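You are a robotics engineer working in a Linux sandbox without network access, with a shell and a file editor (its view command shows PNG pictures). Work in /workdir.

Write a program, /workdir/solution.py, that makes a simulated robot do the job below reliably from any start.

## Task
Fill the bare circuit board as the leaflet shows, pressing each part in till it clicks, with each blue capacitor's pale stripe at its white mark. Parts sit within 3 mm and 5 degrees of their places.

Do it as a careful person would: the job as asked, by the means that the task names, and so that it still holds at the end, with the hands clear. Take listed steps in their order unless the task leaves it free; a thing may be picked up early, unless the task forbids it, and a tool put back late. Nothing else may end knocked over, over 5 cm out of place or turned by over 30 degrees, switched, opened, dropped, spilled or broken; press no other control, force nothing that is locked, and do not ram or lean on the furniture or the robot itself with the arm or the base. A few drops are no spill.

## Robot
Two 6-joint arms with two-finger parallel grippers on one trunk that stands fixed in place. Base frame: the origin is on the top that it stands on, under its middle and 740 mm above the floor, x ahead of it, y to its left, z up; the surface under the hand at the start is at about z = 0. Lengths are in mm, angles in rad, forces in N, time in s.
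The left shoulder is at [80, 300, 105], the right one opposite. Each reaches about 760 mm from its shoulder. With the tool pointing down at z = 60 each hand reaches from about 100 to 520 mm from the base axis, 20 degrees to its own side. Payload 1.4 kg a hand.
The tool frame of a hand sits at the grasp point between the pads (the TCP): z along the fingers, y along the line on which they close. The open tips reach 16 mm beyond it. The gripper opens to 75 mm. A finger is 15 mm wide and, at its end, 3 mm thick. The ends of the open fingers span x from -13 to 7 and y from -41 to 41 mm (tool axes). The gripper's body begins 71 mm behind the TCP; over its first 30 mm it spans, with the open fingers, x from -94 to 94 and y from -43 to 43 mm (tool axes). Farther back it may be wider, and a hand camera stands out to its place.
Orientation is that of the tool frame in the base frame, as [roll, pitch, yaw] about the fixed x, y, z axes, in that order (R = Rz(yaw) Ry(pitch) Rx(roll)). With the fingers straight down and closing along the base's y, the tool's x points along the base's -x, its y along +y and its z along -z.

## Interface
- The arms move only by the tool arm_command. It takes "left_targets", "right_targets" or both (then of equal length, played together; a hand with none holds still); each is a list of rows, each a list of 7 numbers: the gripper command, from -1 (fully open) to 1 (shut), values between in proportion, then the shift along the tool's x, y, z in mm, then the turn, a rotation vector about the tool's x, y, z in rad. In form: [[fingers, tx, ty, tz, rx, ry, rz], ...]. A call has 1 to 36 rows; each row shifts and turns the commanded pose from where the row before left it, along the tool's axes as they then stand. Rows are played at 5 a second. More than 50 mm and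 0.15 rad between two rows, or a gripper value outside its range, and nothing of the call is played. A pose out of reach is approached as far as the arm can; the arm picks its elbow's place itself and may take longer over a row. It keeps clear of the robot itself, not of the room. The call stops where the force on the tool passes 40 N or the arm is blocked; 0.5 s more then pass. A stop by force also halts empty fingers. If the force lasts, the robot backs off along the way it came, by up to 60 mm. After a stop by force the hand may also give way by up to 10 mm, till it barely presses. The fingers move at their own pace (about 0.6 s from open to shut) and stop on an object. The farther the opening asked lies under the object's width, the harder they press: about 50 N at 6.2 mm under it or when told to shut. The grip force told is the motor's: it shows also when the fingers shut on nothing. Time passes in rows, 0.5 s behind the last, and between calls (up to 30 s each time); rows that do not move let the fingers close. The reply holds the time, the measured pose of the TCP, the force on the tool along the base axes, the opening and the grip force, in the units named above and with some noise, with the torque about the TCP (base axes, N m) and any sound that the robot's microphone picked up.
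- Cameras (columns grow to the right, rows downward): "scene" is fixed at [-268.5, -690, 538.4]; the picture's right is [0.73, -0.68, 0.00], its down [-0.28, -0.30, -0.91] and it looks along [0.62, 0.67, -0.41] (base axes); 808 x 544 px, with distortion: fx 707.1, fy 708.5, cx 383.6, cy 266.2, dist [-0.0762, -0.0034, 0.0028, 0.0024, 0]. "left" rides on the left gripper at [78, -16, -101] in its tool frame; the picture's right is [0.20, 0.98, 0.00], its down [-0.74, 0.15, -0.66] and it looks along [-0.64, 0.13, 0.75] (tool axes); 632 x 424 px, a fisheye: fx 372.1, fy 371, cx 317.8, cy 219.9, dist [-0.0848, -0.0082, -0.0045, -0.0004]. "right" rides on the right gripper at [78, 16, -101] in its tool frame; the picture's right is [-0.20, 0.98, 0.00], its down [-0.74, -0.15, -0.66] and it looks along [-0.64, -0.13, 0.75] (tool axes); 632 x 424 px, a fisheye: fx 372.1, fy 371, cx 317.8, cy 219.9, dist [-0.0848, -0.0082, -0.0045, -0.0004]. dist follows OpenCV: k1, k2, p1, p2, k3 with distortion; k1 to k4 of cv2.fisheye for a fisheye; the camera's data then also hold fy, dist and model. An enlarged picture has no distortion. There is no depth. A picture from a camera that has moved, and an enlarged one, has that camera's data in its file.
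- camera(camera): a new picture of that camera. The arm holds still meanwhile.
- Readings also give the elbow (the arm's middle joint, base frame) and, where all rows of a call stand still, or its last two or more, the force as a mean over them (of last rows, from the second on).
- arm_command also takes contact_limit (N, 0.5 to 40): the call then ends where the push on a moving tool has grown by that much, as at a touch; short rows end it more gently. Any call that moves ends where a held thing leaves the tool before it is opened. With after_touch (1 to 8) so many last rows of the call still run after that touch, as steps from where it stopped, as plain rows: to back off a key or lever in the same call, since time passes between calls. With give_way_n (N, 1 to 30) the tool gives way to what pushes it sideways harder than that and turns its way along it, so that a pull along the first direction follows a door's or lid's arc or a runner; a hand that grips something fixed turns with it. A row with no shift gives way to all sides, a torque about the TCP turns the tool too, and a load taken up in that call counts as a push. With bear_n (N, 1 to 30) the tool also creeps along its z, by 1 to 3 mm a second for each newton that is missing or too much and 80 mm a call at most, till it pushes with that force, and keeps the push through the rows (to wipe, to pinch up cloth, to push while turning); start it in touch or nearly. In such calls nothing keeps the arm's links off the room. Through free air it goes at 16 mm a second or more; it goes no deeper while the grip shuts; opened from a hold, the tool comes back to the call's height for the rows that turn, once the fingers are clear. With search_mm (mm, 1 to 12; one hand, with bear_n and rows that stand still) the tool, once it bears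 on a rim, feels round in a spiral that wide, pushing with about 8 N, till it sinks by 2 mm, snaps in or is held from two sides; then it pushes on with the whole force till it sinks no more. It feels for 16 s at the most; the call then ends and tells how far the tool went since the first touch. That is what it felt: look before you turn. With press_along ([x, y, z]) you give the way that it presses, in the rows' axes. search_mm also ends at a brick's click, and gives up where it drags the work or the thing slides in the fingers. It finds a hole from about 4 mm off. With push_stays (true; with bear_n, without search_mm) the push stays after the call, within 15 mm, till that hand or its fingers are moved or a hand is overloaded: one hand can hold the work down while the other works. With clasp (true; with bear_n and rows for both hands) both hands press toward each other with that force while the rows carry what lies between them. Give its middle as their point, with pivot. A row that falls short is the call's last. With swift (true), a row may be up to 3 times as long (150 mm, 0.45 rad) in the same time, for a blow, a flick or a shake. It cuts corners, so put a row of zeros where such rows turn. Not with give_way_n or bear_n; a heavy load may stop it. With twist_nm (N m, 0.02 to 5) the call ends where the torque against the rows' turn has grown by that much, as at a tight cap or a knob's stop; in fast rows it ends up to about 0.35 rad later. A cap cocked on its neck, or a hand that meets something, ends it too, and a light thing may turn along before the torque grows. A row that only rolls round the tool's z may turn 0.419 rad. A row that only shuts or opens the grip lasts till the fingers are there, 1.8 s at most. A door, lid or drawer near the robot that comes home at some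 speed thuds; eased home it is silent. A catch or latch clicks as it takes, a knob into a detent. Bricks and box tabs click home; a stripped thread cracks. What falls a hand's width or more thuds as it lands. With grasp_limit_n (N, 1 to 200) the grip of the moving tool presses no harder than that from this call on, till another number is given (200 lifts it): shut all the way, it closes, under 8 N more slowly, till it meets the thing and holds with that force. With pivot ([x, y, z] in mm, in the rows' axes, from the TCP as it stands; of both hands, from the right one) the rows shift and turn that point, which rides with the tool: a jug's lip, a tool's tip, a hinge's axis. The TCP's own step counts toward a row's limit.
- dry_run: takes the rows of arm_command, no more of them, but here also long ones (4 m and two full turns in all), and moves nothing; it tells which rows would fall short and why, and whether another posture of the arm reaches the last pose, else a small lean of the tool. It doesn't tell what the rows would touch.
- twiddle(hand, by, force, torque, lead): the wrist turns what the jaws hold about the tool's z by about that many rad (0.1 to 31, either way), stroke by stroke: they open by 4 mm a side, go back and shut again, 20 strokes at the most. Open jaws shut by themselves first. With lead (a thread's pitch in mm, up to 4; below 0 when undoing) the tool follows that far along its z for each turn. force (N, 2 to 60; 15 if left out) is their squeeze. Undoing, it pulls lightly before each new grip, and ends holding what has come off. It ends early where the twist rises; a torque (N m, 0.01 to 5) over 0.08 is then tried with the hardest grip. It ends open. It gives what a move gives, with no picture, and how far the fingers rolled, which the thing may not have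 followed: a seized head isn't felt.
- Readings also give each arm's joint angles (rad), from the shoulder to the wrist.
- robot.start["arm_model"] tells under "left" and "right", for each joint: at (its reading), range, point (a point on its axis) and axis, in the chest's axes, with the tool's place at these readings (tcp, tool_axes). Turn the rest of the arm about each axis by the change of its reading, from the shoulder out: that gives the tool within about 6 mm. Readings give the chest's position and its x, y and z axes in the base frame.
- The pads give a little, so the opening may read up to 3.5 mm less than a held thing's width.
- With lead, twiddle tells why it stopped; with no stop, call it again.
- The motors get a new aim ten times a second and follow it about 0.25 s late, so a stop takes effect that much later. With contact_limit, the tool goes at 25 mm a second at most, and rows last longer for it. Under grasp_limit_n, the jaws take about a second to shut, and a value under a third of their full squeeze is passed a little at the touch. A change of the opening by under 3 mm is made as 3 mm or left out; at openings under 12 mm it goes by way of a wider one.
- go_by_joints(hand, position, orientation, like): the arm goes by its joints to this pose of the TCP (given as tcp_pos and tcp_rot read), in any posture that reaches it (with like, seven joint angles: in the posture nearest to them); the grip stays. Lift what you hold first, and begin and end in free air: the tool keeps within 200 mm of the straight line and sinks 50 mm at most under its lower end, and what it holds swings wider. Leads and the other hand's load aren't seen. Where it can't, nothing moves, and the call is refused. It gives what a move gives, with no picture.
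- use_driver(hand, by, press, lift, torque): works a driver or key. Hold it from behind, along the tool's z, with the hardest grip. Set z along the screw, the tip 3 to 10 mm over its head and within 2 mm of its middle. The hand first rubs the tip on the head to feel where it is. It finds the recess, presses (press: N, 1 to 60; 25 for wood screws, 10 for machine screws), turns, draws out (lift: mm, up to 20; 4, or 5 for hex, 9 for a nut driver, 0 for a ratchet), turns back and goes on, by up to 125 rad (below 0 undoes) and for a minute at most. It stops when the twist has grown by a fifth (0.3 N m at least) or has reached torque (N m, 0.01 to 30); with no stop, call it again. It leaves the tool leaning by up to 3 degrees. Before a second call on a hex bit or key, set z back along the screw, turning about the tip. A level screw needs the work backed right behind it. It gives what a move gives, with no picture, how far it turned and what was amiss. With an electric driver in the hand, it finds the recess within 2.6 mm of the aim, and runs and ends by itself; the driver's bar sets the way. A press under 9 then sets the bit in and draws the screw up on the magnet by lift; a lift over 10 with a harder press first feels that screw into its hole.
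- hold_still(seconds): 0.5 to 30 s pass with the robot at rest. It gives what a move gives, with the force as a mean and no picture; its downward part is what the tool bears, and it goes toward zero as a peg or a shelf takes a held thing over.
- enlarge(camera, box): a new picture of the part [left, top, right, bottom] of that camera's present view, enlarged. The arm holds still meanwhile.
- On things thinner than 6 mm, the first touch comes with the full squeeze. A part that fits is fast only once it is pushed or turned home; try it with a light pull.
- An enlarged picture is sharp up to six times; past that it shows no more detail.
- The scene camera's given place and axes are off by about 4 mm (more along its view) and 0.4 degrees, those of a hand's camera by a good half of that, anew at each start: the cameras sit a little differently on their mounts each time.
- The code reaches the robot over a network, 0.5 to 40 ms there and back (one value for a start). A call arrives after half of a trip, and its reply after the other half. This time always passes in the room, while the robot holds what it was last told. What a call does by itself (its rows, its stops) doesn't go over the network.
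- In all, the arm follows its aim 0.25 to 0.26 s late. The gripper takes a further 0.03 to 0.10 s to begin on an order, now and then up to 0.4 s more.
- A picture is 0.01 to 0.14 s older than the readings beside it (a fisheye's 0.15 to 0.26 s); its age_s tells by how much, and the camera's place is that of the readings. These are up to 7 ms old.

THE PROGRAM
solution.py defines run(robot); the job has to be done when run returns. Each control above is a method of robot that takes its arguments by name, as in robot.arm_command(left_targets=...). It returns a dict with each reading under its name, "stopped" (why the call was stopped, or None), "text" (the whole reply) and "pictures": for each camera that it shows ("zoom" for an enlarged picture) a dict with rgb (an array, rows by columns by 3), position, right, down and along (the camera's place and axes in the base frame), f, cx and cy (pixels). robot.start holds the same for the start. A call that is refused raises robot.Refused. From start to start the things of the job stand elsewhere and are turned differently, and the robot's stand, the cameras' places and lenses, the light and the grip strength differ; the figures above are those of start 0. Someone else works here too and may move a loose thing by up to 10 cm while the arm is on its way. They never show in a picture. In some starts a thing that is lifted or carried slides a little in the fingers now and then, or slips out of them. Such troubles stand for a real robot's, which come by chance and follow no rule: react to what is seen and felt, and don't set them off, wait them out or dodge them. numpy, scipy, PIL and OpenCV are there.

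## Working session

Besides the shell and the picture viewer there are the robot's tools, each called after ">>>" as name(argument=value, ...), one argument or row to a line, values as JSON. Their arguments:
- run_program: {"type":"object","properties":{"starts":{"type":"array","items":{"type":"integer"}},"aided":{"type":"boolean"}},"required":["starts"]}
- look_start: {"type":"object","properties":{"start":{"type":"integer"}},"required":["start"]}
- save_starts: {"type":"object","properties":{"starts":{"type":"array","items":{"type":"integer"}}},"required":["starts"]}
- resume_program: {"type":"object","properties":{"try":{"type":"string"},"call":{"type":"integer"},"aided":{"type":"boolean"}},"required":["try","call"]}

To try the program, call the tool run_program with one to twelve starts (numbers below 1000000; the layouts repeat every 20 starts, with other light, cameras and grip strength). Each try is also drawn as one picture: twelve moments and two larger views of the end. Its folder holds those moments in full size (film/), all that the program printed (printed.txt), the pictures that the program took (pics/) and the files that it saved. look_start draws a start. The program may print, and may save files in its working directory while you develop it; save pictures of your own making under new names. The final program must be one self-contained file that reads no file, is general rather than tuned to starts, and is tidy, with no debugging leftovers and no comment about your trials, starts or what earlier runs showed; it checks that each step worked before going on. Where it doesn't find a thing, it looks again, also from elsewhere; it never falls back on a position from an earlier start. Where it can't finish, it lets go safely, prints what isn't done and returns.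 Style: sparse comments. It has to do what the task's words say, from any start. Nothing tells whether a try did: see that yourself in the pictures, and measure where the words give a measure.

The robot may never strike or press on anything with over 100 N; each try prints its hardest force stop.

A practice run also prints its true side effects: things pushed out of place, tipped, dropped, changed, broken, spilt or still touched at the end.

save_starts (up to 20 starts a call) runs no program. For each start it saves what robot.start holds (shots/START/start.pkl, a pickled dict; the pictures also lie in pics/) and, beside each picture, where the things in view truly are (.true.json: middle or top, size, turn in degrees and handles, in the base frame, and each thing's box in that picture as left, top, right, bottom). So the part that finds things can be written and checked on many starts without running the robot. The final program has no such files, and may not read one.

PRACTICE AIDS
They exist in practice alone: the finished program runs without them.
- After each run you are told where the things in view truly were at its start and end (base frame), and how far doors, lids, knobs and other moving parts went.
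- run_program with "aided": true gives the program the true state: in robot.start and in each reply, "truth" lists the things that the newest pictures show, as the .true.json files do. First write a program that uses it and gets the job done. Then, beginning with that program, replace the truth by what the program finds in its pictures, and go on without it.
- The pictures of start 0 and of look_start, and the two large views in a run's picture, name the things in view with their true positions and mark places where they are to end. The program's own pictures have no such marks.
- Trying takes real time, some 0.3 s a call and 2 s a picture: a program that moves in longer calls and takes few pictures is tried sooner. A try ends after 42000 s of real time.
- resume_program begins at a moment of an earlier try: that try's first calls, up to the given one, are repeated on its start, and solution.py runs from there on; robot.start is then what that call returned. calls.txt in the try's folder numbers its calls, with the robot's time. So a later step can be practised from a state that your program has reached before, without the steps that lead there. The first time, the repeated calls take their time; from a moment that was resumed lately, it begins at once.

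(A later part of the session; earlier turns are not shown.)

```bash
cd /workdir && cat src/a_math.py src/b_world.py
```

```text
"""Fill the circuit board: find each part, turn it upright between the two hands, and press it home.

The world frame is the board's: x away from the robot, y to its left, z up from the mat; lengths in mm.
"""
import itertools

import cv2
import numpy as np
from scipy import ndimage
from scipy.optimize import least_squares
from scipy.spatial import ConvexHull
from scipy.spatial.transform import Rotation

X, Y, Z = range(3)
UP = np.array([0., 0., 1.])
RANDOM = np.random.default_rng(0)


# ---------------------------------------------------------------- poses

def pose(rotation=np.eye(3), position=(0, 0, 0)):
    rotation, position = np.asarray(rotation, float), np.asarray(position, float)
    out = np.zeros(np.broadcast_shapes(rotation.shape[:-2], position.shape[:-1]) + (4, 4))
    out[..., :3, :3], out[..., :3, 3], out[..., 3, 3] = rotation, position, 1
    return out


def shift(x=0, y=0, z=0):
    return pose(position=np.stack(np.broadcast_arrays(x, y, z), -1))


def turn(axis, angle):
    out = np.broadcast_to(np.eye(4), np.shape(angle) + (4, 4)).copy()
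    i, j, c, s = (axis + 1) % 3, (axis + 2) % 3, np.cos(angle), np.sin(angle)
    out[..., i, i], out[..., i, j], out[..., j, i], out[..., j, j] = c, -s, s, c
    return out


def inv(T):
    back = np.swapaxes(T[..., :3, :3], -1, -2)
    return pose(back, -(back @ T[..., :3, 3:])[..., 0])


def exp6(v):
    v = np.array(v, float)
    return pose(Rotation.from_rotvec(v[..., 3:].reshape(-1, 3)).as_matrix().reshape(v.shape[:-1] + (3, 3)), v[..., :3])


def log6(T):
    spin = Rotation.from_matrix(T[..., :3, :3].reshape(-1, 3, 3)).as_rotvec()
    return np.concatenate([T[..., :3, 3], spin.reshape(T.shape[:-2] + (3,))], -1)


def about(point, twist):
    """The world motion that shifts and turns about a point."""
    return pose(position=point) @ exp6(twist) @ pose(position=-np.asarray(point))


def twist_at(point, motion):
    return log6(pose(position=-np.asarray(point)) @ motion @ pose(position=point))


def apply(T, points):
    points = np.asarray(points)
    if points.ndim == 1:
        return T[..., :3, :3] @ points + T[..., :3, 3]
    return points @ np.swapaxes(T[..., :3, :3], -1, -2) + T[..., None, :3, 3]


def norm(v):
    return np.sqrt(np.einsum('...i,...i', v, v))


def unit(v):
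    v = np.asarray(v, float)
    return v / (norm(v)[..., None] + 1e-12)


def angle_between(A, B):
    return np.arccos(np.clip(((A[..., :3, :3] * B[..., :3, :3]).sum((-1, -2)) - 1) / 2, -1, 1))


def grid(*axes):
    return np.stack(np.meshgrid(*axes, indexing='ij'), -1).reshape(-1, len(axes))


# ---------------------------------------------------------------- shapes

class Solid:
    """A convex piece of one colour."""

    def __init__(self, corners, paint, outlined=True):
        corners = np.asarray(corners, float)
        hull = ConvexHull(corners)
        first = (np.abs(hull.equations[:, None] - hull.equations).max(2) < 1e-4).argmax(1)
        self.planes = hull.equations[np.unique(first)].astype(np.float32)
        self.corners, self.paint, self.outlined = corners[hull.vertices], paint, outlined
        self.low, self.high = corners.min(0), corners.max(0)
        self.centre = (self.low + self.high) / 2
        self.radius = norm(self.corners - self.centre).max()
        self.triangles = [(corners[t], e[:3]) for t, e in zip(hull.simplices, hull.equations)]
        self.edges = [(*corners[np.delete(hull.simplices[i], k)], hull.equations[i, :3], hull.equations[j, :3])
                      for i, row in enumerate(hull.neighbors) for k, j in enumerate(row) if first[i] < first[j]]

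    def distance(self, points):
        return (self.planes[:, :3] @ points.T + self.planes[:, 3:]).max(0)


def box(xs, ys, zs, paint, outlined=True):
    return Solid(grid(*[(-s / 2, s / 2) if np.isscalar(s) else s for s in (xs, ys, zs)]), paint, outlined)


def circle(radius, z=0, x=0, y=0, sides=32):
    a = np.arange(sides) * 2 * np.pi / sides
    return np.stack([x + radius * np.cos(a), y + radius * np.sin(a), z + 0 * a], 1)


def rectangle(length, width, z=0, x=0, y=0):
    return np.array([(x + i * length / 2, y + j * width / 2, z) for i, j in ((1, 1), (-1, 1), (-1, -1), (1, -1))])


def lathe(profile, paint, T=np.eye(4), sides=32):
    return Solid(apply(T, np.concatenate([circle(r, z, sides=sides) for r, z in profile])), paint)


def outline(loop, normal=UP, bright=0):
    """Printed edges round an anticlockwise loop; bright is above 0 where the inside is the lighter."""
    return [(a, b, np.array(normal, float), bright) for a, b in zip(loop, np.roll(loop, -1, 0))]


class Body:
    """Solids and printed edges, sampled for matching with pictures and for collision checks."""

    def __init__(self, solids, marks=(), step=2.5, repaint=None):
        self.solids = solids
        self.corners = np.concatenate([s.corners for s in solids])
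        self.centre = (self.corners.min(0) + self.corners.max(0)) / 2
        self.radius = norm(self.corners - self.centre).max()
        self.marks, self.step, self.repaint = marks, step, repaint
        self._edges = self._skin = None

    def buried(self, points, depth):
        return np.min([s.distance(points) for s in self.solids], 0) < -depth

    @property
    def edges(self):
        """Rows of point, direction, the two faces' normals, length, sharpness and polarity."""
        if self._edges is None:
            lines = [(*e, e[2] @ e[3] < .8, 0) for s in self.solids if s.outlined for e in s.edges]
            lines += [(a, b, n, n, True, bright) for a, b, n, bright in self.marks]
            rows = []
            for a, b, n1, n2, sharp, bright in lines:
                length = norm(b - a)
                count = int(np.clip(np.round(length / self.step), 1, 40))
                rows += [np.r_[a + (b - a) * (k + .5) / count, (b - a) / length, n1, n2,
                               min(length / count, 1.5 * self.step), sharp, bright] for k in range(count)]
            rows = np.array(rows)
            self._edges = rows[~self.buried(rows[:, :3], .05)]
        return self._edges

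    @property
    def skin(self):
        """Surface points with their normals, areas and paints."""
        if self._skin is None:
            faces = [(t, n, s.paint) for s in self.solids for t, n in s.triangles]
            corners = np.array([f[0] for f in faces])
            ends = np.cumsum(norm(np.cross(corners[:, 1] - corners[:, 0], corners[:, 2] - corners[:, 0])) / 2)
            k = np.arange(int(np.clip(ends[-1] / 5, 250, 700)))
            which = np.searchsorted(ends, (k + .5) / len(k) * ends[-1])
            a, b = np.sqrt(k * .7548777 % 1)[:, None], (k * .5698403 % 1)[:, None]
            points = (1 - a) * corners[which, 0] + a * (1 - b) * corners[which, 1] + a * b * corners[which, 2]
            normals = np.array([faces[i][1] for i in which])
            paints = np.array([faces[i][2] for i in which], object)
            if self.repaint:
                self.repaint(points, paints)
            keep = ~self.buried(points + .2 * normals, 0)
            self._skin = points[keep], normals[keep], ends[-1] / len(k), paints[keep]
        return self._skin


def cast(scene, origin, rays):
    """Distance along each unit ray to the first solid of the scene, that solid's paint, and its body's index."""
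    rays = rays.astype(np.float32)
    depth, paint, owner = np.full(len(rays), 1e4, np.float32), np.zeros(len(rays), int), np.full(len(rays), -1)

    def towards(directions, offset, radius):
        return directions @ offset.astype(np.float32) > (np.sqrt(offset @ offset - radius ** 2)
                                                         if offset @ offset > radius ** 2 else -1e9)

    for index, (body, T) in enumerate(scene):
        near = np.flatnonzero(towards(rays, apply(T, body.centre) - origin, body.radius))
        if not len(near):
            continue
        start, local = apply(inv(T), origin), rays[near] @ T[:3, :3].astype(np.float32)
        for solid in body.solids:
            some = np.flatnonzero(towards(local, solid.centre - start, solid.radius))
            height = (solid.planes[:, :3] @ start + solid.planes[:, 3]).astype(np.float32)
            if not len(some) or height.max() <= 0:
                continue
            rate = solid.planes[:, :3] @ local[some].T
            front = height > 0
            enter = (height[front, None] / np.maximum(-rate[front], 1e-9)).max(0)
            leave = (-height[~front, None] / np.maximum(rate[~front], 1e-9)).min(0)
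            hit = (enter < leave) & (enter < depth[near[some]])
            where = near[some[hit]]
            depth[where], paint[where], owner[where] = enter[hit], PAINTS.index(solid.paint), index
    return depth, paint, owner


def in_sight(scene, origin, points, slack=.4):
    return cast(scene, origin, unit(points - origin))[0] > norm(points - origin) - slack


def clearance(scene, points, radii=0., most=10.):
    """Least gap between the scene and each set of balls (..., n, 3), up to a limit."""
    shape = points.shape[:-1]
    flat = points.reshape(-1, 3).astype(np.float32)
    radii = np.broadcast_to(np.float32(radii), shape).ravel()
    gap = np.full(len(flat), most, np.float32)
    for body, T in scene:
        corners = apply(T, body.corners)
        near = np.flatnonzero(flat[:, Z] - radii < corners[:, Z].max() + most)
        for axis in (X, Y):
            value, reach = flat[near, axis], radii[near] + most
            near = near[(value > corners[:, axis].min() - reach) & (value < corners[:, axis].max() + reach)]
        if not len(near):
            continue
        local, reach = apply(inv(T).astype(np.float32), flat[near]), radii[near] + most
        columns = np.ascontiguousarray(local.T)
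        low, high = columns.min(1) - reach.max(), columns.max(1) + reach.max()
        for solid in body.solids:
            if (solid.low > high).any() or (solid.high < low).any():
                continue
            middle, half = np.float32(solid.centre)[:, None], np.float32(solid.high - solid.low)[:, None] / 2
            some = np.flatnonzero((np.abs(columns - middle) - half).max(0) < reach)
            if len(some):
                where = near[some]
                gap[where] = np.minimum(gap[where], solid.distance(local[some]) - radii[where])
    return gap.reshape(shape).min(-1)


# ---------------------------------------------------------------- the kit

PAINTS = ['other', 'mat', 'pallet', 'navy', 'board', 'robot', 'brass',
          'white', 'metal', 'red', 'yellow', 'black', 'coil', 'blue', 'stripe']
PALLET_TOP, BOARD_TOP, PIN = 15., 34., 6.


class Kind:
    """A sort of part. Its frame has z up from the board, x across its thickness and y along its width."""

    def __init__(self, name, size, solids, pins=(), marks=(), repaint=None):
        self.name, self.size, self.pins = name, np.array(size, float), np.array(pins, float).reshape(-1, 2)
        legs = [lathe([(.9, 0), (.9, 2 - PIN), (.25, -PIN)], 'metal', shift(x, y), 8) for x, y in pins]
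        self.body = Body(solids + legs, marks, repaint=repaint)
        self.bulk = Body(solids)
        self.middle = np.array([0, 0, size[Z] / 2])
        self.points = np.concatenate([self.bulk.skin[0][::4], self.bulk.edges[::2, :3], np.c_[self.pins, -PIN + 0 * self.pins[:, 0]]])
        self.paints = sorted(set(self.body.skin[3]) - {'other'})


def block(name, size, paint, pins, marks=()):
    return Kind(name, size, [box(size[X], size[Y], (0, size[Z]), paint)], pins, marks)


def header(name, width, paint, pitch):
    return block(name, (10, width, 12), paint, [(0, -pitch / 2), (0, pitch / 2)], outline(rectangle(8, width - 2, 12)))


def paint_capacitor(points, paints):
    paints[(points[:, X] < 0) & (np.abs(points[:, Y]) < -.4 * points[:, X])] = 'stripe'
    paints[(np.hypot(points[:, X], points[:, Y]) < 15) & (points[:, Z] > 49)] = 'other'
    paints[points[:, Z] < .1] = 'other'


def paint_choke(points, paints):
    paints[(np.hypot(points[:, Y], points[:, Z] - 19) < 7)] = 'other'


FUSE = Kind('fuse', (10, 38, 10),
            [lathe([(r, a), (r, b)], paint, shift(z=5) @ turn(X, np.pi / 2), 20)
             for r, a, b, paint in ((5, -19, -10, 'metal'), (4.7, -10, 10, 'white'), (5, 10, 19, 'metal'))])
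RED = header('red header', 12, 'red', 5)
WHITE = header('white header', 20, 'white', 12)
FILM = block('film capacitor', (11, 26, 20), 'yellow', [(0, -10), (0, 10)])
RELAY = block('relay', (27, 32, 20), 'black', [(8, 11), (-8, 11), (0, -11)])
RESISTOR = block('resistor', (10, 14, 24), 'white', [(0, -3.5), (0, 3.5)])
RECTIFIER = Kind('rectifier', (15, 30, 32),
                 [box((-7.5, -1.5), 30, (0, 20), 'black'), box((-1.5, 1), 30, (0, 32), 'metal')]
                 + [box((1, 7.5), (y - .7, y + .7), (0, 32), 'metal') for y in np.linspace(-14.3, 14.3, 6)],
                 [(4.5, 0), (-4.5, 11), (-4.5, -11)])
CHOKE = Kind('choke', (22, 34, 35),
             [box(22, 34, (0, 3), 'black'),
              lathe([(12, -6.5), (16, -2.5), (16, 2.5), (12, 6.5)], 'coil', shift(z=19) @ turn(Y, np.pi / 2), 20)],
             [(0, -13), (0, 13)], repaint=paint_choke)
CAPACITOR = Kind('capacitor', (32, 32, 50), [lathe([(16, 0), (16, 50)], 'blue')], [(-5, 0), (5, 0)],
                 [(np.array([-14.8, y, 0]), np.array([-14.8, y, 50]), unit([-14.8, y, 0]), 0) for y in (-6, 6)],
                 paint_capacitor)

CAPACITOR_ROW = (63, 21, -21, -63)
LEAFLET = [(FUSE, -46, -12), (RED, -46, -84), (WHITE, -46, 78), (FILM, -4, 22), (FILM, -4, -18), (RELAY, -4, 68),
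           (RESISTOR, -46, 50), (RESISTOR, -46, 26), (RECTIFIER, -44.5, -56), (CHOKE, -4, -64),
           *[(CAPACITOR, 41, y) for y in CAPACITOR_ROW]]
KINDS = list(dict.fromkeys(kind for kind, _, _ in LEAFLET))
NESTS = ([(85, y, 31.5, 21.5) for y in (160, 230, -160, -230)] + [(-10, y, 13.5, 33.5) for y in (235, -235)]
         + [(-10, 160, 25.5, 33.5), (-10, -160, 13.5, 39.5), (-110, 255, 13.5, 20.5), (-110, 205, 13.5, 20.5),
            (-110, 150, 13.5, 25.5), (-110, -150, 13.5, 18.5), (-110, -215, 21.5, 33.5)])


def silkscreen():
    """Loops of the board's print from the outermost inwards, each with its light band's half width (below 0: outside it)."""
    loops = []
    for kind, x, y in LEAFLET[1:]:
        for grow, bright in ((1, .35), (.3, -.35)):
            loops.append((circle(16 + grow, BOARD_TOP, x, y) if kind is CAPACITOR else
                          rectangle(*kind.size[:2] + 2 * grow, BOARD_TOP, x, y), bright))
        for px, py in kind.pins:
            loops += [(circle(r, BOARD_TOP, x + px, y + py, 10), bright) for r, bright in ((2.3, .55), (1.2, -.55))]
    return loops + [(rectangle(9, 12, BOARD_TOP, 24, y), 4.5) for y in CAPACITOR_ROW]


def fixture():
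    solids = []
    for i, j in grid((1, -1), (1, -1)):
        solids += [box((65.5 * i, 73.5 * i), (73 * j, 103.5 * j), (PALLET_TOP, 37), 'navy'),
                   box((43 * i, 65.5 * i), (95.5 * j, 103.5 * j), (PALLET_TOP, 37), 'navy')]
    for i in (1, -1):
        solids += [box((66 * i, 72 * i), 12, (PALLET_TOP, 39), 'navy'), box(12, (96.5 * i, 102.5 * i), (PALLET_TOP, 39), 'navy')]
    return solids


BOARD = Body([box(130, 190, (BOARD_TOP - 3, BOARD_TOP), 'board')] + fixture(),
             [mark for loop, bright in silkscreen() for mark in outline(loop, UP, bright)], 4)
CLIPS = Body([box((-52.5, -39.5), (y - 4.5, y + 4.5), (BOARD_TOP, 45), 'brass', False) for y in (-27.5, 3.5)])
PALLET = Body([box((-190, 370), 600, (0, PALLET_TOP), 'pallet')]
              + [box((x - a / 2, x + a / 2), (y - b / 2, y + b / 2), (PALLET_TOP, 23), 'navy') for x, y, a, b in NESTS]
              + [box((-117.5, -102.5), (y - 4, y + 4), (PALLET_TOP, 28), 'navy', False) for y in (-257, -287)], step=4)
TENT = Body([Solid([(x, y, z) for x, z in ((164.5, 15), (261, 280), (360, 15)) for y in (-210, 210)], 'other', False)])
MAT = Body([box(2400, 2400, (-20, 0), 'mat', False)])
FURNITURE = [(body, np.eye(4)) for body in (BOARD, CLIPS, PALLET, TENT, MAT)]


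# ---------------------------------------------------------------- the robot's build

SIDE = {'left': 1, 'right': -1}
LOW = np.array([-2.58, -1.535, .035, -1.535, -1.535, -2.059])
HIGH = np.array([2.58, 2.059, 3.054, 1.535, 1.535, 2.059])
WRIST_TO_TCP = np.array([44, 0, 166.3])
FLIP = turn(Y, np.pi)
TIP = 16.
FINGER_SECTIONS = [(TIP, -7.5, 3), (-14, -32, 6.5), (-36, -50, 13.5), (-56, -99, 22), (-71, -99, 22)]


def link_frames(q):
    """Shoulder, upper arm, forearm, wrist and tool frames, from the arm's foot."""
    q = np.moveaxis(q, -1, 0)
    shoulder = turn(Z, q[0]) @ shift(20)
    upper = shoulder @ turn(Y, q[1])
    fore = upper @ shift(z=264) @ turn(Y, q[2] - np.pi / 2)
    wrist = fore @ shift(245, 0, 60) @ turn(Y, q[3] - np.pi / 2)
    tool = wrist @ shift(z=-74) @ turn(X, q[4]) @ turn(Z, q[5]) @ FLIP @ shift(*WRIST_TO_TCP)
    return shoulder, upper, fore, wrist, tool


def forward(q):
    return link_frames(q)[-1]


def backward(T):
    """Joint angles for tool poses given from the arm's foot; nan where out of reach."""
    x, y, z = np.moveaxis(apply(T, -WRIST_TO_TCP), -1, 0)
    swing = np.arctan2(y, x)
    M = turn(Z, -swing) @ T @ FLIP
    pitch = np.arctan2(M[..., 0, 2], M[..., 2, 2])
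    r, z = np.hypot(x, y) - 20 + 74 * np.sin(pitch), z + 74 * np.cos(pitch)
    span = np.hypot(r, z)
    cosine = (264 ** 2 + span ** 2 - 245 ** 2 - 60 ** 2) / (2 * 264 * span)
    lift = np.arctan2(r, z) - np.arccos(np.where(np.abs(cosine) < 1, cosine, np.nan))
    fore = np.arctan2(264 * np.cos(lift) - z, r - 264 * np.sin(lift)) + np.arctan2(60, 245)
    return np.stack([swing, lift, fore - lift + np.pi / 2, pitch - fore + np.pi / 2,
                     np.arcsin(np.clip(-M[..., 1, 2], -1, 1)), np.arctan2(M[..., 1, 0], M[..., 1, 1])], -1)


def jacobian(q, point=np.zeros(3)):
    """Motion of a point of the tool, and the tool's turn, for each joint."""
    T = forward(q)
    return twist_at(apply(T, point), forward(q + 1e-5 * np.eye(6)) @ inv(T)).T / 1e-5


def slack(q):
    return np.nan_to_num(np.minimum(q - LOW, HIGH - q).min(-1), nan=-9)


def finger_section(z):
    zs, backs, thicknesses = np.array(FINGER_SECTIONS)[::-1].T
    return np.interp(z, zs, backs), np.interp(z, zs, thicknesses)


def finger_points():
    points = []
    for z, step in ((16, 3.4), (12.5, 4), (9, 5), (5, 5), (0, 6), (-6, 7), (-14, 8), (-24, 11), (-36, 14), (-46, 18), (-56, 22)):
        back, thickness = finger_section(z)
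        points += [(x, y, z) for x in np.linspace(back, 6.5, int((6.5 - back) / step) + 2) for y in (0, thickness)]
    return np.array(points)


FINGER = Body([Solid([(x, y, z) for z, back, thickness in pair for x in (back, 6.5) for y in (0, thickness)], 'robot')
               for pair in zip(FINGER_SECTIONS, FINGER_SECTIONS[1:])])
FINGERS = {1: FINGER, -1: Body([Solid(s.corners * [1, -1, 1], 'robot') for s in FINGER.solids])}
FINGER_POINTS = finger_points()
RAILS = Body([box((-99, 8), 98, (-92, -70), 'robot')])
LINKS = [Body([box(84, 84, (-105, 45), 'robot')]), Body([box(80, 84, (0, 305), 'robot')]),
         Body([box((-42, 285), 76, (0, 100), 'robot')]), Body([box((-42, 78), 76, (-108, 40), 'robot')])]
LINK_BALLS = [np.zeros((0, 3)), grid([0], [0], [80, 140, 200, 264]), grid([0, 60, 120, 180, 245], [0], [55]),
              grid([0, 40], [0], [-74, -30])]


def palm(camera):
    """The gripper's body with its camera, as solids and as balls."""
    lens = camera[:3, 3] - 10 * camera[:3, 2]
    strut = np.linspace((-16, lens[Y] / 2, -122), lens + (0, 0, -8), 7)
    body = Body([*RAILS.solids, lathe([(31, -170), (31, -90)], 'robot', shift(-44), 10),
                 Solid(np.concatenate([grid(*[(-7, 7)] * 3) + end for end in strut[[0, -1]]]), 'robot'),
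                 Solid(apply(camera, grid((-17, 17), (-17, 17), (-30, -1))), 'robot')])
    balls = [(*p, 13) for p in grid(np.linspace(-89, -2, 6), np.linspace(-39, 39, 5), [-81])]
    balls += [(-44, 0, z, 34) for z in (-105, -135)] + [(*p, 10) for p in strut] + [(*lens, 25)]
    return body, np.array(balls)
```

```bash
cd /workdir && cat src/c_vision.py src/d_parts.py
```

```text
# ---------------------------------------------------------------- pictures

def sample(image, pixels):
    flat = pixels.reshape(-1, pixels.shape[-2], 2).astype(np.float32)
    values = cv2.remap(image, flat, None, cv2.INTER_LINEAR, borderMode=cv2.BORDER_REPLICATE)
    return values.reshape(pixels.shape[:-1] + image.shape[2:])


def blur(image, sigma):
    return cv2.GaussianBlur(image, (0, 0), sigma)


class View:
    """A picture with its camera's pose, how sure that pose is, and what of the robot stood in it."""

    def __init__(self, picture, T=np.eye(4), riding=(), standing=()):
        self.rgb, self.T, self.riding, self.standing = picture['rgb'], T, list(riding), list(standing)
        self.focus = np.array([picture['f'], picture.get('fy', picture['f'])])
        self.middle = np.array([picture['cx'], picture['cy']])
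        self.size = np.array(self.rgb.shape[1::-1])
        self.bend = picture['dist'] if picture.get('model') == 'fisheye' else None
        self.sureness = np.diag(1 / np.repeat([.8, .003], 3) ** 2)
        self.name, self.gain, self.cache = None, np.ones(3), {}

    @property
    def eye(self):
        return self.T[:3, 3]

    @property
    def robot(self):
        return [(body, self.T @ T) for body, T in self.riding] + self.standing

    def bent(self, angle):
        return angle * np.polyval([*self.bend[::-1], 1], angle * angle)

    def project_local(self, points):
        flat, depth = points[..., :2], points[..., 2]
        if self.bend is None:
            return flat / np.maximum(depth, 1)[..., None] * self.focus + self.middle
        off = norm(flat) + 1e-9
        return flat * (self.bent(np.minimum(np.arctan2(off, depth), 1.35)) / off)[..., None] * self.focus + self.middle

    def project(self, points):
        return self.project_local((points - self.eye) @ self.T[:3, :3])

    def rays(self, pixels):
        flat = (pixels - self.middle) / self.focus
        if self.bend is not None:
            angles, off = np.linspace(0, 1.35, 200), norm(flat) + 1e-9
            flat = flat * (np.tan(np.interp(off, self.bent(angles), angles)) / off)[..., None]
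        return unit(np.concatenate([flat, np.ones(flat.shape[:-1] + (1,))], -1)) @ self.T[:3, :3].T

    def holds(self, pixels, border=3):
        inside = ((pixels > border) & (pixels < self.size - 1 - border)).all(-1)
        return inside if self.bend is None else inside & (norm(pixels - self.middle) < .52 * self.size[0] - border)

    def scale(self, point):
        """Pixels to the millimetre at a point."""
        ray = unit(point - self.eye)
        across = unit(np.cross(ray, self.T[:3, 0]))
        return norm(self.project(point + np.array([across, np.cross(ray, across)])) - self.project(point)).mean()

    def blurred(self, sigma):
        level = max(int(round(2 * np.log2(sigma))), -1)
        if level not in self.cache:
            self.cache[level] = blur(np.float32(self.rgb), 2 ** (level / 2))
        return self.cache[level]


def shown_edges(view, body, T, scene, thin=1):
    """The body's edge samples that the view shows, in world terms."""
    edges = body.edges[::thin]
    towards = unit(apply(inv(T), view.eye) - edges[:, :3])
    a, b = np.einsum('ij,ij->i', towards, edges[:, 6:9]), np.einsum('ij,ij->i', towards, edges[:, 9:12])
    lengths = edges[:, 12] * norm(np.cross(towards, edges[:, 3:6]))
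    keep = ((a * b < 0) | (edges[:, 13] > 0) & (np.minimum(a, b) > .12)) & (lengths > .2 * edges[:, 12])
    points = apply(T, edges[:, :3])
    keep[keep] = view.holds(view.project(points[keep]), 5)
    points, along = points[keep], edges[keep, 3:6] @ T[:3, :3].T
    across = unit(np.cross(along, points - view.eye))
    seen = in_sight([(body, T)] + scene, view.eye, points)
    for side in (-1, 1):
        seen[seen] = in_sight(view.robot, view.eye, points[seen] + side * across[seen], 1.5)
    return points[seen], along[seen], across[seen], lengths[keep][seen], edges[keep, 14][seen]


def match_edges(view, points, along, across, lengths, bright, reach):
    """How far across each edge sample the picture's own edge lies, and how clear it is (0 to 1)."""
    centre = view.project(points)
    side, run = view.project(points + across) - centre, view.project(points + along) - centre
    step = np.maximum(reach / 8, .5 / norm(side))
    taps = np.arange(-11, 12)
    spread = unit(run) * (lengths * norm(side))[:, None]
    pixels = (centre[:, None, None] + (side * step[:, None])[:, None, None] * taps[:, None]
              + spread[:, None, None] * np.array([-.33, 0, .33])[:, None, None])
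    profile = sample(view.blurred(.8 * np.median(step * norm(side))), pixels).mean(1)
    change = profile[:, 4:] + profile[:, 3:-1] - profile[:, 1:-3] - profile[:, :-4]
    strength = np.where(bright[:, None] == 0, norm(change), np.maximum(change.sum(-1) * np.sign(bright)[:, None], 0) / 1.7)
    inner = strength[:, 1:-1]
    contrast = inner / (profile[:, 3:-3].mean(-1) + 40)
    clear = contrast ** 2 / (contrast ** 2 + .1 ** 2) * ((inner > strength[:, :-2]) & (inner >= strength[:, 2:]))
    offsets = taps[3:-3] * step[:, None]
    best = (clear * contrast ** .25 * np.exp(-(offsets / np.maximum(reach, 4 * step)[:, None]) ** 2)).argmax(1)
    rows = np.arange(len(best))
    before, at, after = (strength[rows, best + k] for k in range(3))
    finer = np.clip((before - after) / np.minimum(2 * (before - 2 * at + after), -1e-6), -.5, .5)
    smear = np.sign(bright) * np.hypot(bright, np.hypot(1 / norm(side), 1.2 * step)) - bright
    return offsets[rows, best] + finer * step + smear, clear[rows, best], 1 / norm(side)


def edge_pull(view, edges, centre, reach):
    """Normal equations for the motion about centre that lays the edges on the picture's, and their support."""
    points, _, across, lengths, _ = edges
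    if len(points) < 3:
        return np.zeros((6, 6)), np.zeros(6), 0.
    offsets, clear, pixel = match_edges(view, *edges, reach)
    spread = np.hypot(.1, .45 * pixel)
    fit = clear / (1 + (offsets / np.maximum(reach / 2.5, 1.5 * spread)) ** 2) ** 2
    rows = np.concatenate([across, np.cross(points - centre, across)], 1)
    weighted = rows.T * (fit * lengths / 6 / spread ** 2)
    return weighted @ rows, weighted @ offsets, fit @ lengths / lengths.sum()


def moved_edges(edges, motion):
    points, along, across, *rest = edges
    return apply(motion, points), along @ motion[:3, :3].T, across @ motion[:3, :3].T, *rest


def anchor(view, scene, reaches=(3, 3, 2, 1.2, .8, .6)):
    """Correct the camera's pose by the edges of the board and the nests; returns how much edge agreed."""
    parts = [shown_edges(view, body, np.eye(4), scene) for body in (BOARD, PALLET)]
    edges = [np.concatenate(column) for column in zip(*parts)]
    start, total = view.T, np.zeros(6)
    for reach in reaches:
        H, pull, support = edge_pull(view, edges, view.eye, reach)
        step = np.linalg.solve(H + view.sureness, -pull - view.sureness @ total)
        view.T, total = about(view.eye, step) @ view.T, total + step
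    if support < .3:
        view.T = start
        return None
    view.sureness = view.sureness + H
    return H, support * edges[3].sum()


def find_board(view, margin, turns):
    """Search the picture for the board's print; returns the match's strength and the camera pose it implies."""
    def detail(image):
        return blur(image, 1.2) - blur(image, 5)

    print_ = np.zeros((130 * 8, 190 * 8), np.uint8)
    for loop, bright in silkscreen():
        cv2.fillPoly(print_, [np.int32((loop[:, 1::-1] + (95, 65)) * 8)], int(bright > 0))
    print_ = detail(cv2.resize(np.float32(print_), (190, 130), interpolation=cv2.INTER_AREA))
    xs, ys = np.arange(-65 - margin, 65 + margin) + .5, np.arange(-95 - margin, 95 + margin) + .5
    plane = sample(np.float32(view.rgb), view.project(grid(xs, ys, [BOARD_TOP]).reshape(len(xs), len(ys), 3)))
    green = blur(np.float32(blur(plane[..., 1] - 1.15 * plane[..., 0], 3) > 0), 2)
    plane = np.clip(detail(plane[..., 0]), -12, 20) * green + RANDOM.normal(0, .7, green.shape).astype(np.float32)
    found = []
    for angle, scale in grid(turns, (.88, .94, 1, 1.06, 1.12)):
        turned = cv2.warpAffine(print_, cv2.getRotationMatrix2D((94.5, 64.5), angle, scale), (190, 130))
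        _, strength, _, place = cv2.minMaxLoc(cv2.matchTemplate(plane, turned, cv2.TM_CCORR_NORMED))
        found.append((strength, angle, scale, place))
    strength, angle, scale, (column, row) = max(found)
    motion = shift(row - margin, column - margin) @ turn(Z, np.radians(angle))
    camera = inv(motion) @ view.T
    camera[:3, 3] = (camera[:3, 3] - BOARD_TOP * UP) / scale + BOARD_TOP * UP
    return strength, camera


def pixel_grid(view, step):
    return grid(*[np.arange(step / 2 - .5, size - step / 2, step) for size in view.size])


def white_balance(views, scene):
    """The gains that give the pallet its usual colour in these pictures."""
    colours = []
    for view in views:
        pixels = pixel_grid(view, 8)
        pixels = pixels[view.holds(pixels)]
        bare = cast(scene + view.robot, view.eye, view.rays(pixels))[1] == PAINTS.index('pallet')
        colours += list(sample(view.rgb, pixels[None])[0][bare] + 1.)
    colours = np.array(colours)
    tint = np.median((colours / colours[:, 1:2])[colours.max(1) <= max(250, np.percentile(colours.max(1), 20))], 0)
    return np.array([154, 150, 130]) / tint / np.median(colours[:, 1])


# ---------------------------------------------------------------- parts in pictures

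# Each paint's colours under white balance: runs from a dark to a light shade, with their spread and share.
SHADES = {
    'pallet': [((70, 67, 56), (220, 213, 185), 2.8, 1), ((15, 13, 6), (90, 82, 50), 5, .05)],
    'mat': [((18, 28, 24), (95, 142, 121), 4.5, 1)],
    'navy': [((12, 15, 21), (80, 95, 128), 4.5, 1), ((4, 4, 4), (30, 32, 34), 4, .1)],
    'board': [((15, 60, 32), (115, 175, 135), 10, 1), ((90, 140, 105), (255, 255, 255), 7, .1)],
    'brass': [((40, 32, 5), (220, 190, 90), 14, 1)],
    'white': [((115, 111, 104), (255, 250, 245), 4, 1)],
    'metal': [((50, 51, 52), (245, 245, 250), 4, 1), ((60, 59, 53), (160, 157, 144), 3, .4)],
    'red': [((55, 14, 12), (200, 52, 47), 10, 1), ((150, 40, 36), (230, 110, 105), 10, .3)],
    'yellow': [((100, 80, 12), (255, 215, 60), 12, 1)],
    'black': [((5, 5, 5), (60, 61, 62), 3.5, 1), ((60, 61, 62), (130, 132, 132), 3, .2)],
    'coil': [((25, 14, 5), (210, 125, 65), 11, 1), ((10, 28, 12), (75, 155, 85), 10, .4)],
    'blue': [((18, 16, 40), (68, 64, 140), 7, 1), ((50, 48, 100), (140, 138, 175), 8, .25)],
    'stripe': [((85, 83, 97), (225, 222, 242), 6, 1)]}
PART_PAINTS = PAINTS[PAINTS.index('white'):]
CUBE = pose(Rotation.create_group('O').as_matrix())


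def likelihood(colours, paint):
    total = 0
    for dark, light, spread, share in SHADES[paint]:
        run, offset = np.subtract(light, dark, dtype=np.float32), colours - np.float32(dark)
        miss = offset - np.clip(offset @ run / (run @ run), 0, 1)[..., None] * run
        total = total + np.float32(share / spread ** 2 / norm(run)) / (1 + np.einsum('...i,...i', miss, miss) / (6 * spread ** 2)) ** 4
    return total


def paint_odds(view, scene, step):
    """On a coarser grid: how much more each pixel looks like each part's paint than like what should be there."""
    pixels = pixel_grid(view, step)
    shape = len(np.unique(pixels[:, 0])), -1
    depth, behind, _ = cast(scene + view.robot, view.eye, view.rays(pixels))
    behind = np.where(view.holds(pixels, 0), behind, 0).reshape(shape)
    raw = sample(view.blurred(.45 * step), pixels.reshape(*shape, 2))
    colours = np.minimum(np.where(raw.min(-1, keepdims=True) > 235, raw * view.gain.mean(), raw * view.gain), 255).astype(np.float32)
    likes = {paint: likelihood(colours, paint) for paint in SHADES}
    usual = 3e-7 + .03 * sum(likes.values())
    for paint, like in likes.items():
        usual = usual + like * cv2.dilate(np.uint8(behind == PAINTS.index(paint)), np.ones((3, 3), np.uint8))
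    odds = {paint: (likes[paint] - usual) / (likes[paint] + usual) for paint in PART_PAINTS}
    known = ndimage.minimum_filter(~np.isin(behind, [0, PAINTS.index('robot')]), 3)
    return odds, depth.reshape(shape), known


class Clues:
    """A view boiled down for scoring many poses of a part quickly."""

    def __init__(self, view, scene, point):
        self.view, scale = view, view.scale(point)
        self.step = max(scale / 2.2, 1.)
        odds, depth, known = paint_odds(view, scene, self.step)
        self.depth = ndimage.minimum_filter(depth, 2)
        tone = np.log(sample(view.blurred(.55 * self.step), pixel_grid(view, self.step).reshape(*depth.shape, 2)) + 40)
        du, dv = np.gradient(tone, axis=(0, 1))
        tensor = np.stack([(dv * dv).sum(-1), -2 * (du * dv).sum(-1), (du * du).sum(-1)], -1)
        tensor /= tensor[..., :1] + tensor[..., 2:] + .05 ** 2
        colours = np.stack([np.where(known, odds[p], np.minimum(odds[p], .2)) if p in odds else 0 * depth for p in PAINTS], -1)
        self.levels = [(blur(colours, sigma).reshape(-1, len(PAINTS)), blur(tensor, sigma).reshape(-1, 3) * gain)
                       for sigma, gain in ((2.4, 2.), (.9, 1.2))]

    def cells(self, local):
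        pixels = (self.view.project_local(local) + .5) / self.step
        u, v = (np.clip(pixels[..., k], 0, self.depth.shape[k] - 1).astype(np.int32) for k in (0, 1))
        cells = u * self.depth.shape[1] + v
        inside = (np.abs(pixels[..., 0] - u) < 1) & (np.abs(pixels[..., 1] - v) < 1)
        return cells, inside & (norm(local) < self.depth.ravel()[cells] + 3), pixels

    def colour(self, kind, poses, level=1, thin=1):
        """The area of the part's picture that has the right paint less that which has not, and the whole area."""
        points, normals, area, paints = kind.body.skin
        seen = (inv(self.view.T) @ poses).astype(np.float32)
        local = apply(seen, np.float32(points[::thin]))
        facing = -np.einsum('nmi,nmi->nm', unit(local), np.float32(normals[::thin]) @ np.swapaxes(seen[:, :3, :3], 1, 2))
        cells, shown, _ = self.cells(local)
        weight = np.maximum(facing, 0) * shown * (area * thin) * (paints[::thin] != 'other')
        return (weight * self.levels[level][0][cells, [PAINTS.index(p) for p in paints[::thin]]]).sum(1), weight.sum(1)

    def score(self, kind, poses, level):
        thin = 1 + len(kind.body.edges) // 350
        edges = np.float32(kind.body.edges[::thin])
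        seen = (inv(self.view.T) @ poses).astype(np.float32)
        eye = inv(seen)[:, :3, 3]
        a, b = (eye @ edges[:, k:k + 3].T - (edges[:, k:k + 3] * edges[:, :3]).sum(1) for k in (6, 9))
        which, edge = np.nonzero((a * b < 0) | (edges[:, 13] > 0) & (a > 0) & (b > 0))
        local = np.einsum('nij,nj->ni', seen[which, :3, :3], edges[edge, :3]) + seen[which, :3, 3]
        cells, shown, pixels = self.cells(local)
        along = np.einsum('nij,nj->ni', seen[which, :3, :3], edges[edge, 3:6])
        run = (self.view.project_local(local + along) + .5) / self.step - pixels
        (u, v), tensor = unit(run).T, self.levels[level][1][cells]
        response = np.minimum(tensor[:, 0] * u * u + tensor[:, 1] * u * v + tensor[:, 2] * v * v, 1) - .35
        lines = np.bincount(which, response * shown * edges[edge, 12] * norm(run) / 2.2 * thin, len(poses))
        return self.colour(kind, poses, level, 2)[0] + 2.5 * lines


def evolve(kind, clues, poses, stages):
    """Let each pose try random small changes and keep the better; fewer poses go on from stage to stage."""
    centred, back = poses @ pose(position=kind.middle), pose(position=-kind.middle)
    for keep, level, rounds, tries, reach, swing in stages:
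        def score(candidates):
            return sum(clue.score(kind, candidates @ back, level) for clue in clues)

        scores = score(centred)
        order = np.argsort(-scores)[:keep]
        centred, scores, rows = centred[order], scores[order], np.arange(len(order))
        for _ in range(rounds):
            sizes = RANDOM.choice([.15, .5, 1.], (len(rows), tries, 2))
            changed = centred[:, None] @ exp6(RANDOM.normal(0, 1, (len(rows), tries, 6)) * np.repeat(sizes * (reach, swing), 3, -1))
            new = score(changed.reshape(-1, 4, 4)).reshape(-1, tries)
            best = new.argmax(1)
            better = new[rows, best] > scores
            centred[better], scores[better] = changed[rows, best][better], new[rows, best][better]
    return centred[np.argsort(-scores)] @ back


def polish(kind, T, views, scene, reaches=(2, 1.5, 1, .7, .5, .4), prior=None):
    """Lay the part's edges on those of the views, each view with its own small error.

    Returns the pose, the pose as each view has it, and the lengths of edge that agree and that should show.
    """
    centre, count = apply(T, kind.middle), len(views)
    belief, sureness = prior or (T, np.diag(np.repeat([10, .5], 3) ** -2.))
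    trusts = []
    for view in views:
        lever = np.eye(6)
        lever[:3, 3:] = np.cross(centre - view.eye, np.eye(3))
        trusts.append(np.linalg.inv(lever @ np.linalg.inv(view.sureness) @ lever.T + np.diag(np.repeat([.05, .001], 3) ** 2)))
    each = [T] * count
    for turn_, reach in enumerate(reaches):
        if turn_ % 2 == 0:
            edges = [moved_edges(shown_edges(view, kind.body, own, scene), inv(own)) for view, own in zip(views, each)]
        H, pull = np.zeros((count + 1, 6, count + 1, 6)), np.zeros((count + 1, 6))
        H[-1, :, -1], pull[-1] = sureness, sureness @ twist_at(centre, belief @ inv(T))
        agreed = 0
        for k, view in enumerate(views):
            own, drawn, support = edge_pull(view, moved_edges(edges[k], each[k]), centre, reach)
            tie = trusts[k] @ twist_at(centre, T @ inv(each[k]))
            H[k, :, k], H[k, :, -1], H[-1, :, k], pull[k] = own + trusts[k], -trusts[k], -trusts[k], drawn + tie
            H[-1, :, -1] += trusts[k]
            pull[-1] -= tie
            agreed += support * edges[k][3].sum()
        steps = np.linalg.solve(H.reshape(pull.size, -1), pull.ravel()).reshape(-1, 6)
        *each, T = about(centre, steps) @ np.array(each + [T])
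    return T, each, agreed, sum(e[3].sum() for e in edges)


class Fit:
    """A part's pose in some views, with its merit against other fits and its quality from 0 to 1."""

    def __init__(self, kind, T, clues, scene, **options):
        self.kind = kind
        self.T, self.each, agreed, length = polish(kind, T, [clue.view for clue in clues], scene, **options)
        right, area = np.sum([clue.colour(kind, own[None]) for clue, own in zip(clues, self.each)], 0)[:, 0]
        self.merit = agreed - .35 * length + .25 * right
        self.edges, self.colour = agreed / (length + 10), right / (area + 20)
        self.lead = np.inf


def look_alikes(kind):
    """Turns of the part that leave its bulk about as it was."""
    if kind is FUSE:
        return []
    if kind is CAPACITOR:
        turns = [turn(Z, a) @ over for a in np.arange(12) * np.pi / 6 for over in (np.eye(4), FLIP)][1:]
    else:
        turns = [T for T in CUBE if np.abs(np.abs(T[:3, :3]) @ kind.size - kind.size).max() < 5.5 and np.trace(T) < 3.9]
    return [pose(position=kind.middle) @ T @ pose(position=-kind.middle) for T in turns]


def symmetries(kind):
    """Turns of the part after which it fits its place as well as before."""
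    if kind is FUSE:
        return about(kind.middle, np.arange(4)[:, None] * [0, 0, 0, 0, np.pi / 2, 0]) @ turn(Z, [[[0]], [[np.pi]]])[:, 0]
    return turn(Z, [0.] if kind in (RELAY, RECTIFIER, CAPACITOR) else [0, np.pi])


def same_pose(kind, A, B, within=3., swing=.3):
    if norm(apply(A, kind.middle) - apply(B, kind.middle)) > within:
        return False
    if kind is FUSE:
        return abs(A[:3, Y] @ B[:3, Y]) > np.cos(swing)
    return angle_between(A @ symmetries(kind), B).min() < swing


def recognise(kind, clues, scene, point):
    """The best fit of a kind near a point; its lead is over the best different pose."""
    turns = (turn(Z, np.arange(5) * np.pi / 10)[:, None] @ CUBE).reshape(-1, 4, 4)
    size = kind.size.max()
    start = evolve(kind, clues, pose(position=point) @ turns @ pose(position=-kind.middle), [(12, 0, 5, 8, size / 5, .1)])[0]
    seeds = pose(position=apply(start, kind.middle)) @ turns @ pose(position=-kind.middle)
    poses = evolve(kind, clues, np.concatenate([start[None], seeds]),
                   [(60, 0, 4, 5, size / 14, .2), (20, 0, 6, 8, 1.5, .15), (8, 1, 8, 12, .7, .08)])
    fits = []
    for T in poses:
        if len(fits) < 3 and not any(same_pose(kind, T, fit.T, 1.5, .15) for fit in fits):
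            fits.append(Fit(kind, T, clues, scene))
    first = max(fits, key=lambda fit: fit.merit)
    for other in look_alikes(kind):
        if not any(same_pose(kind, first.T @ other, fit.T, 1, .1) for fit in fits):
            fits.append(Fit(kind, first.T @ other, clues, scene))
    best = max(fits, key=lambda fit: fit.merit)
    best.lead = min([best.merit - fit.merit for fit in fits if not same_pose(kind, fit.T, best.T, 4, .6)], default=np.inf)
    return best
```

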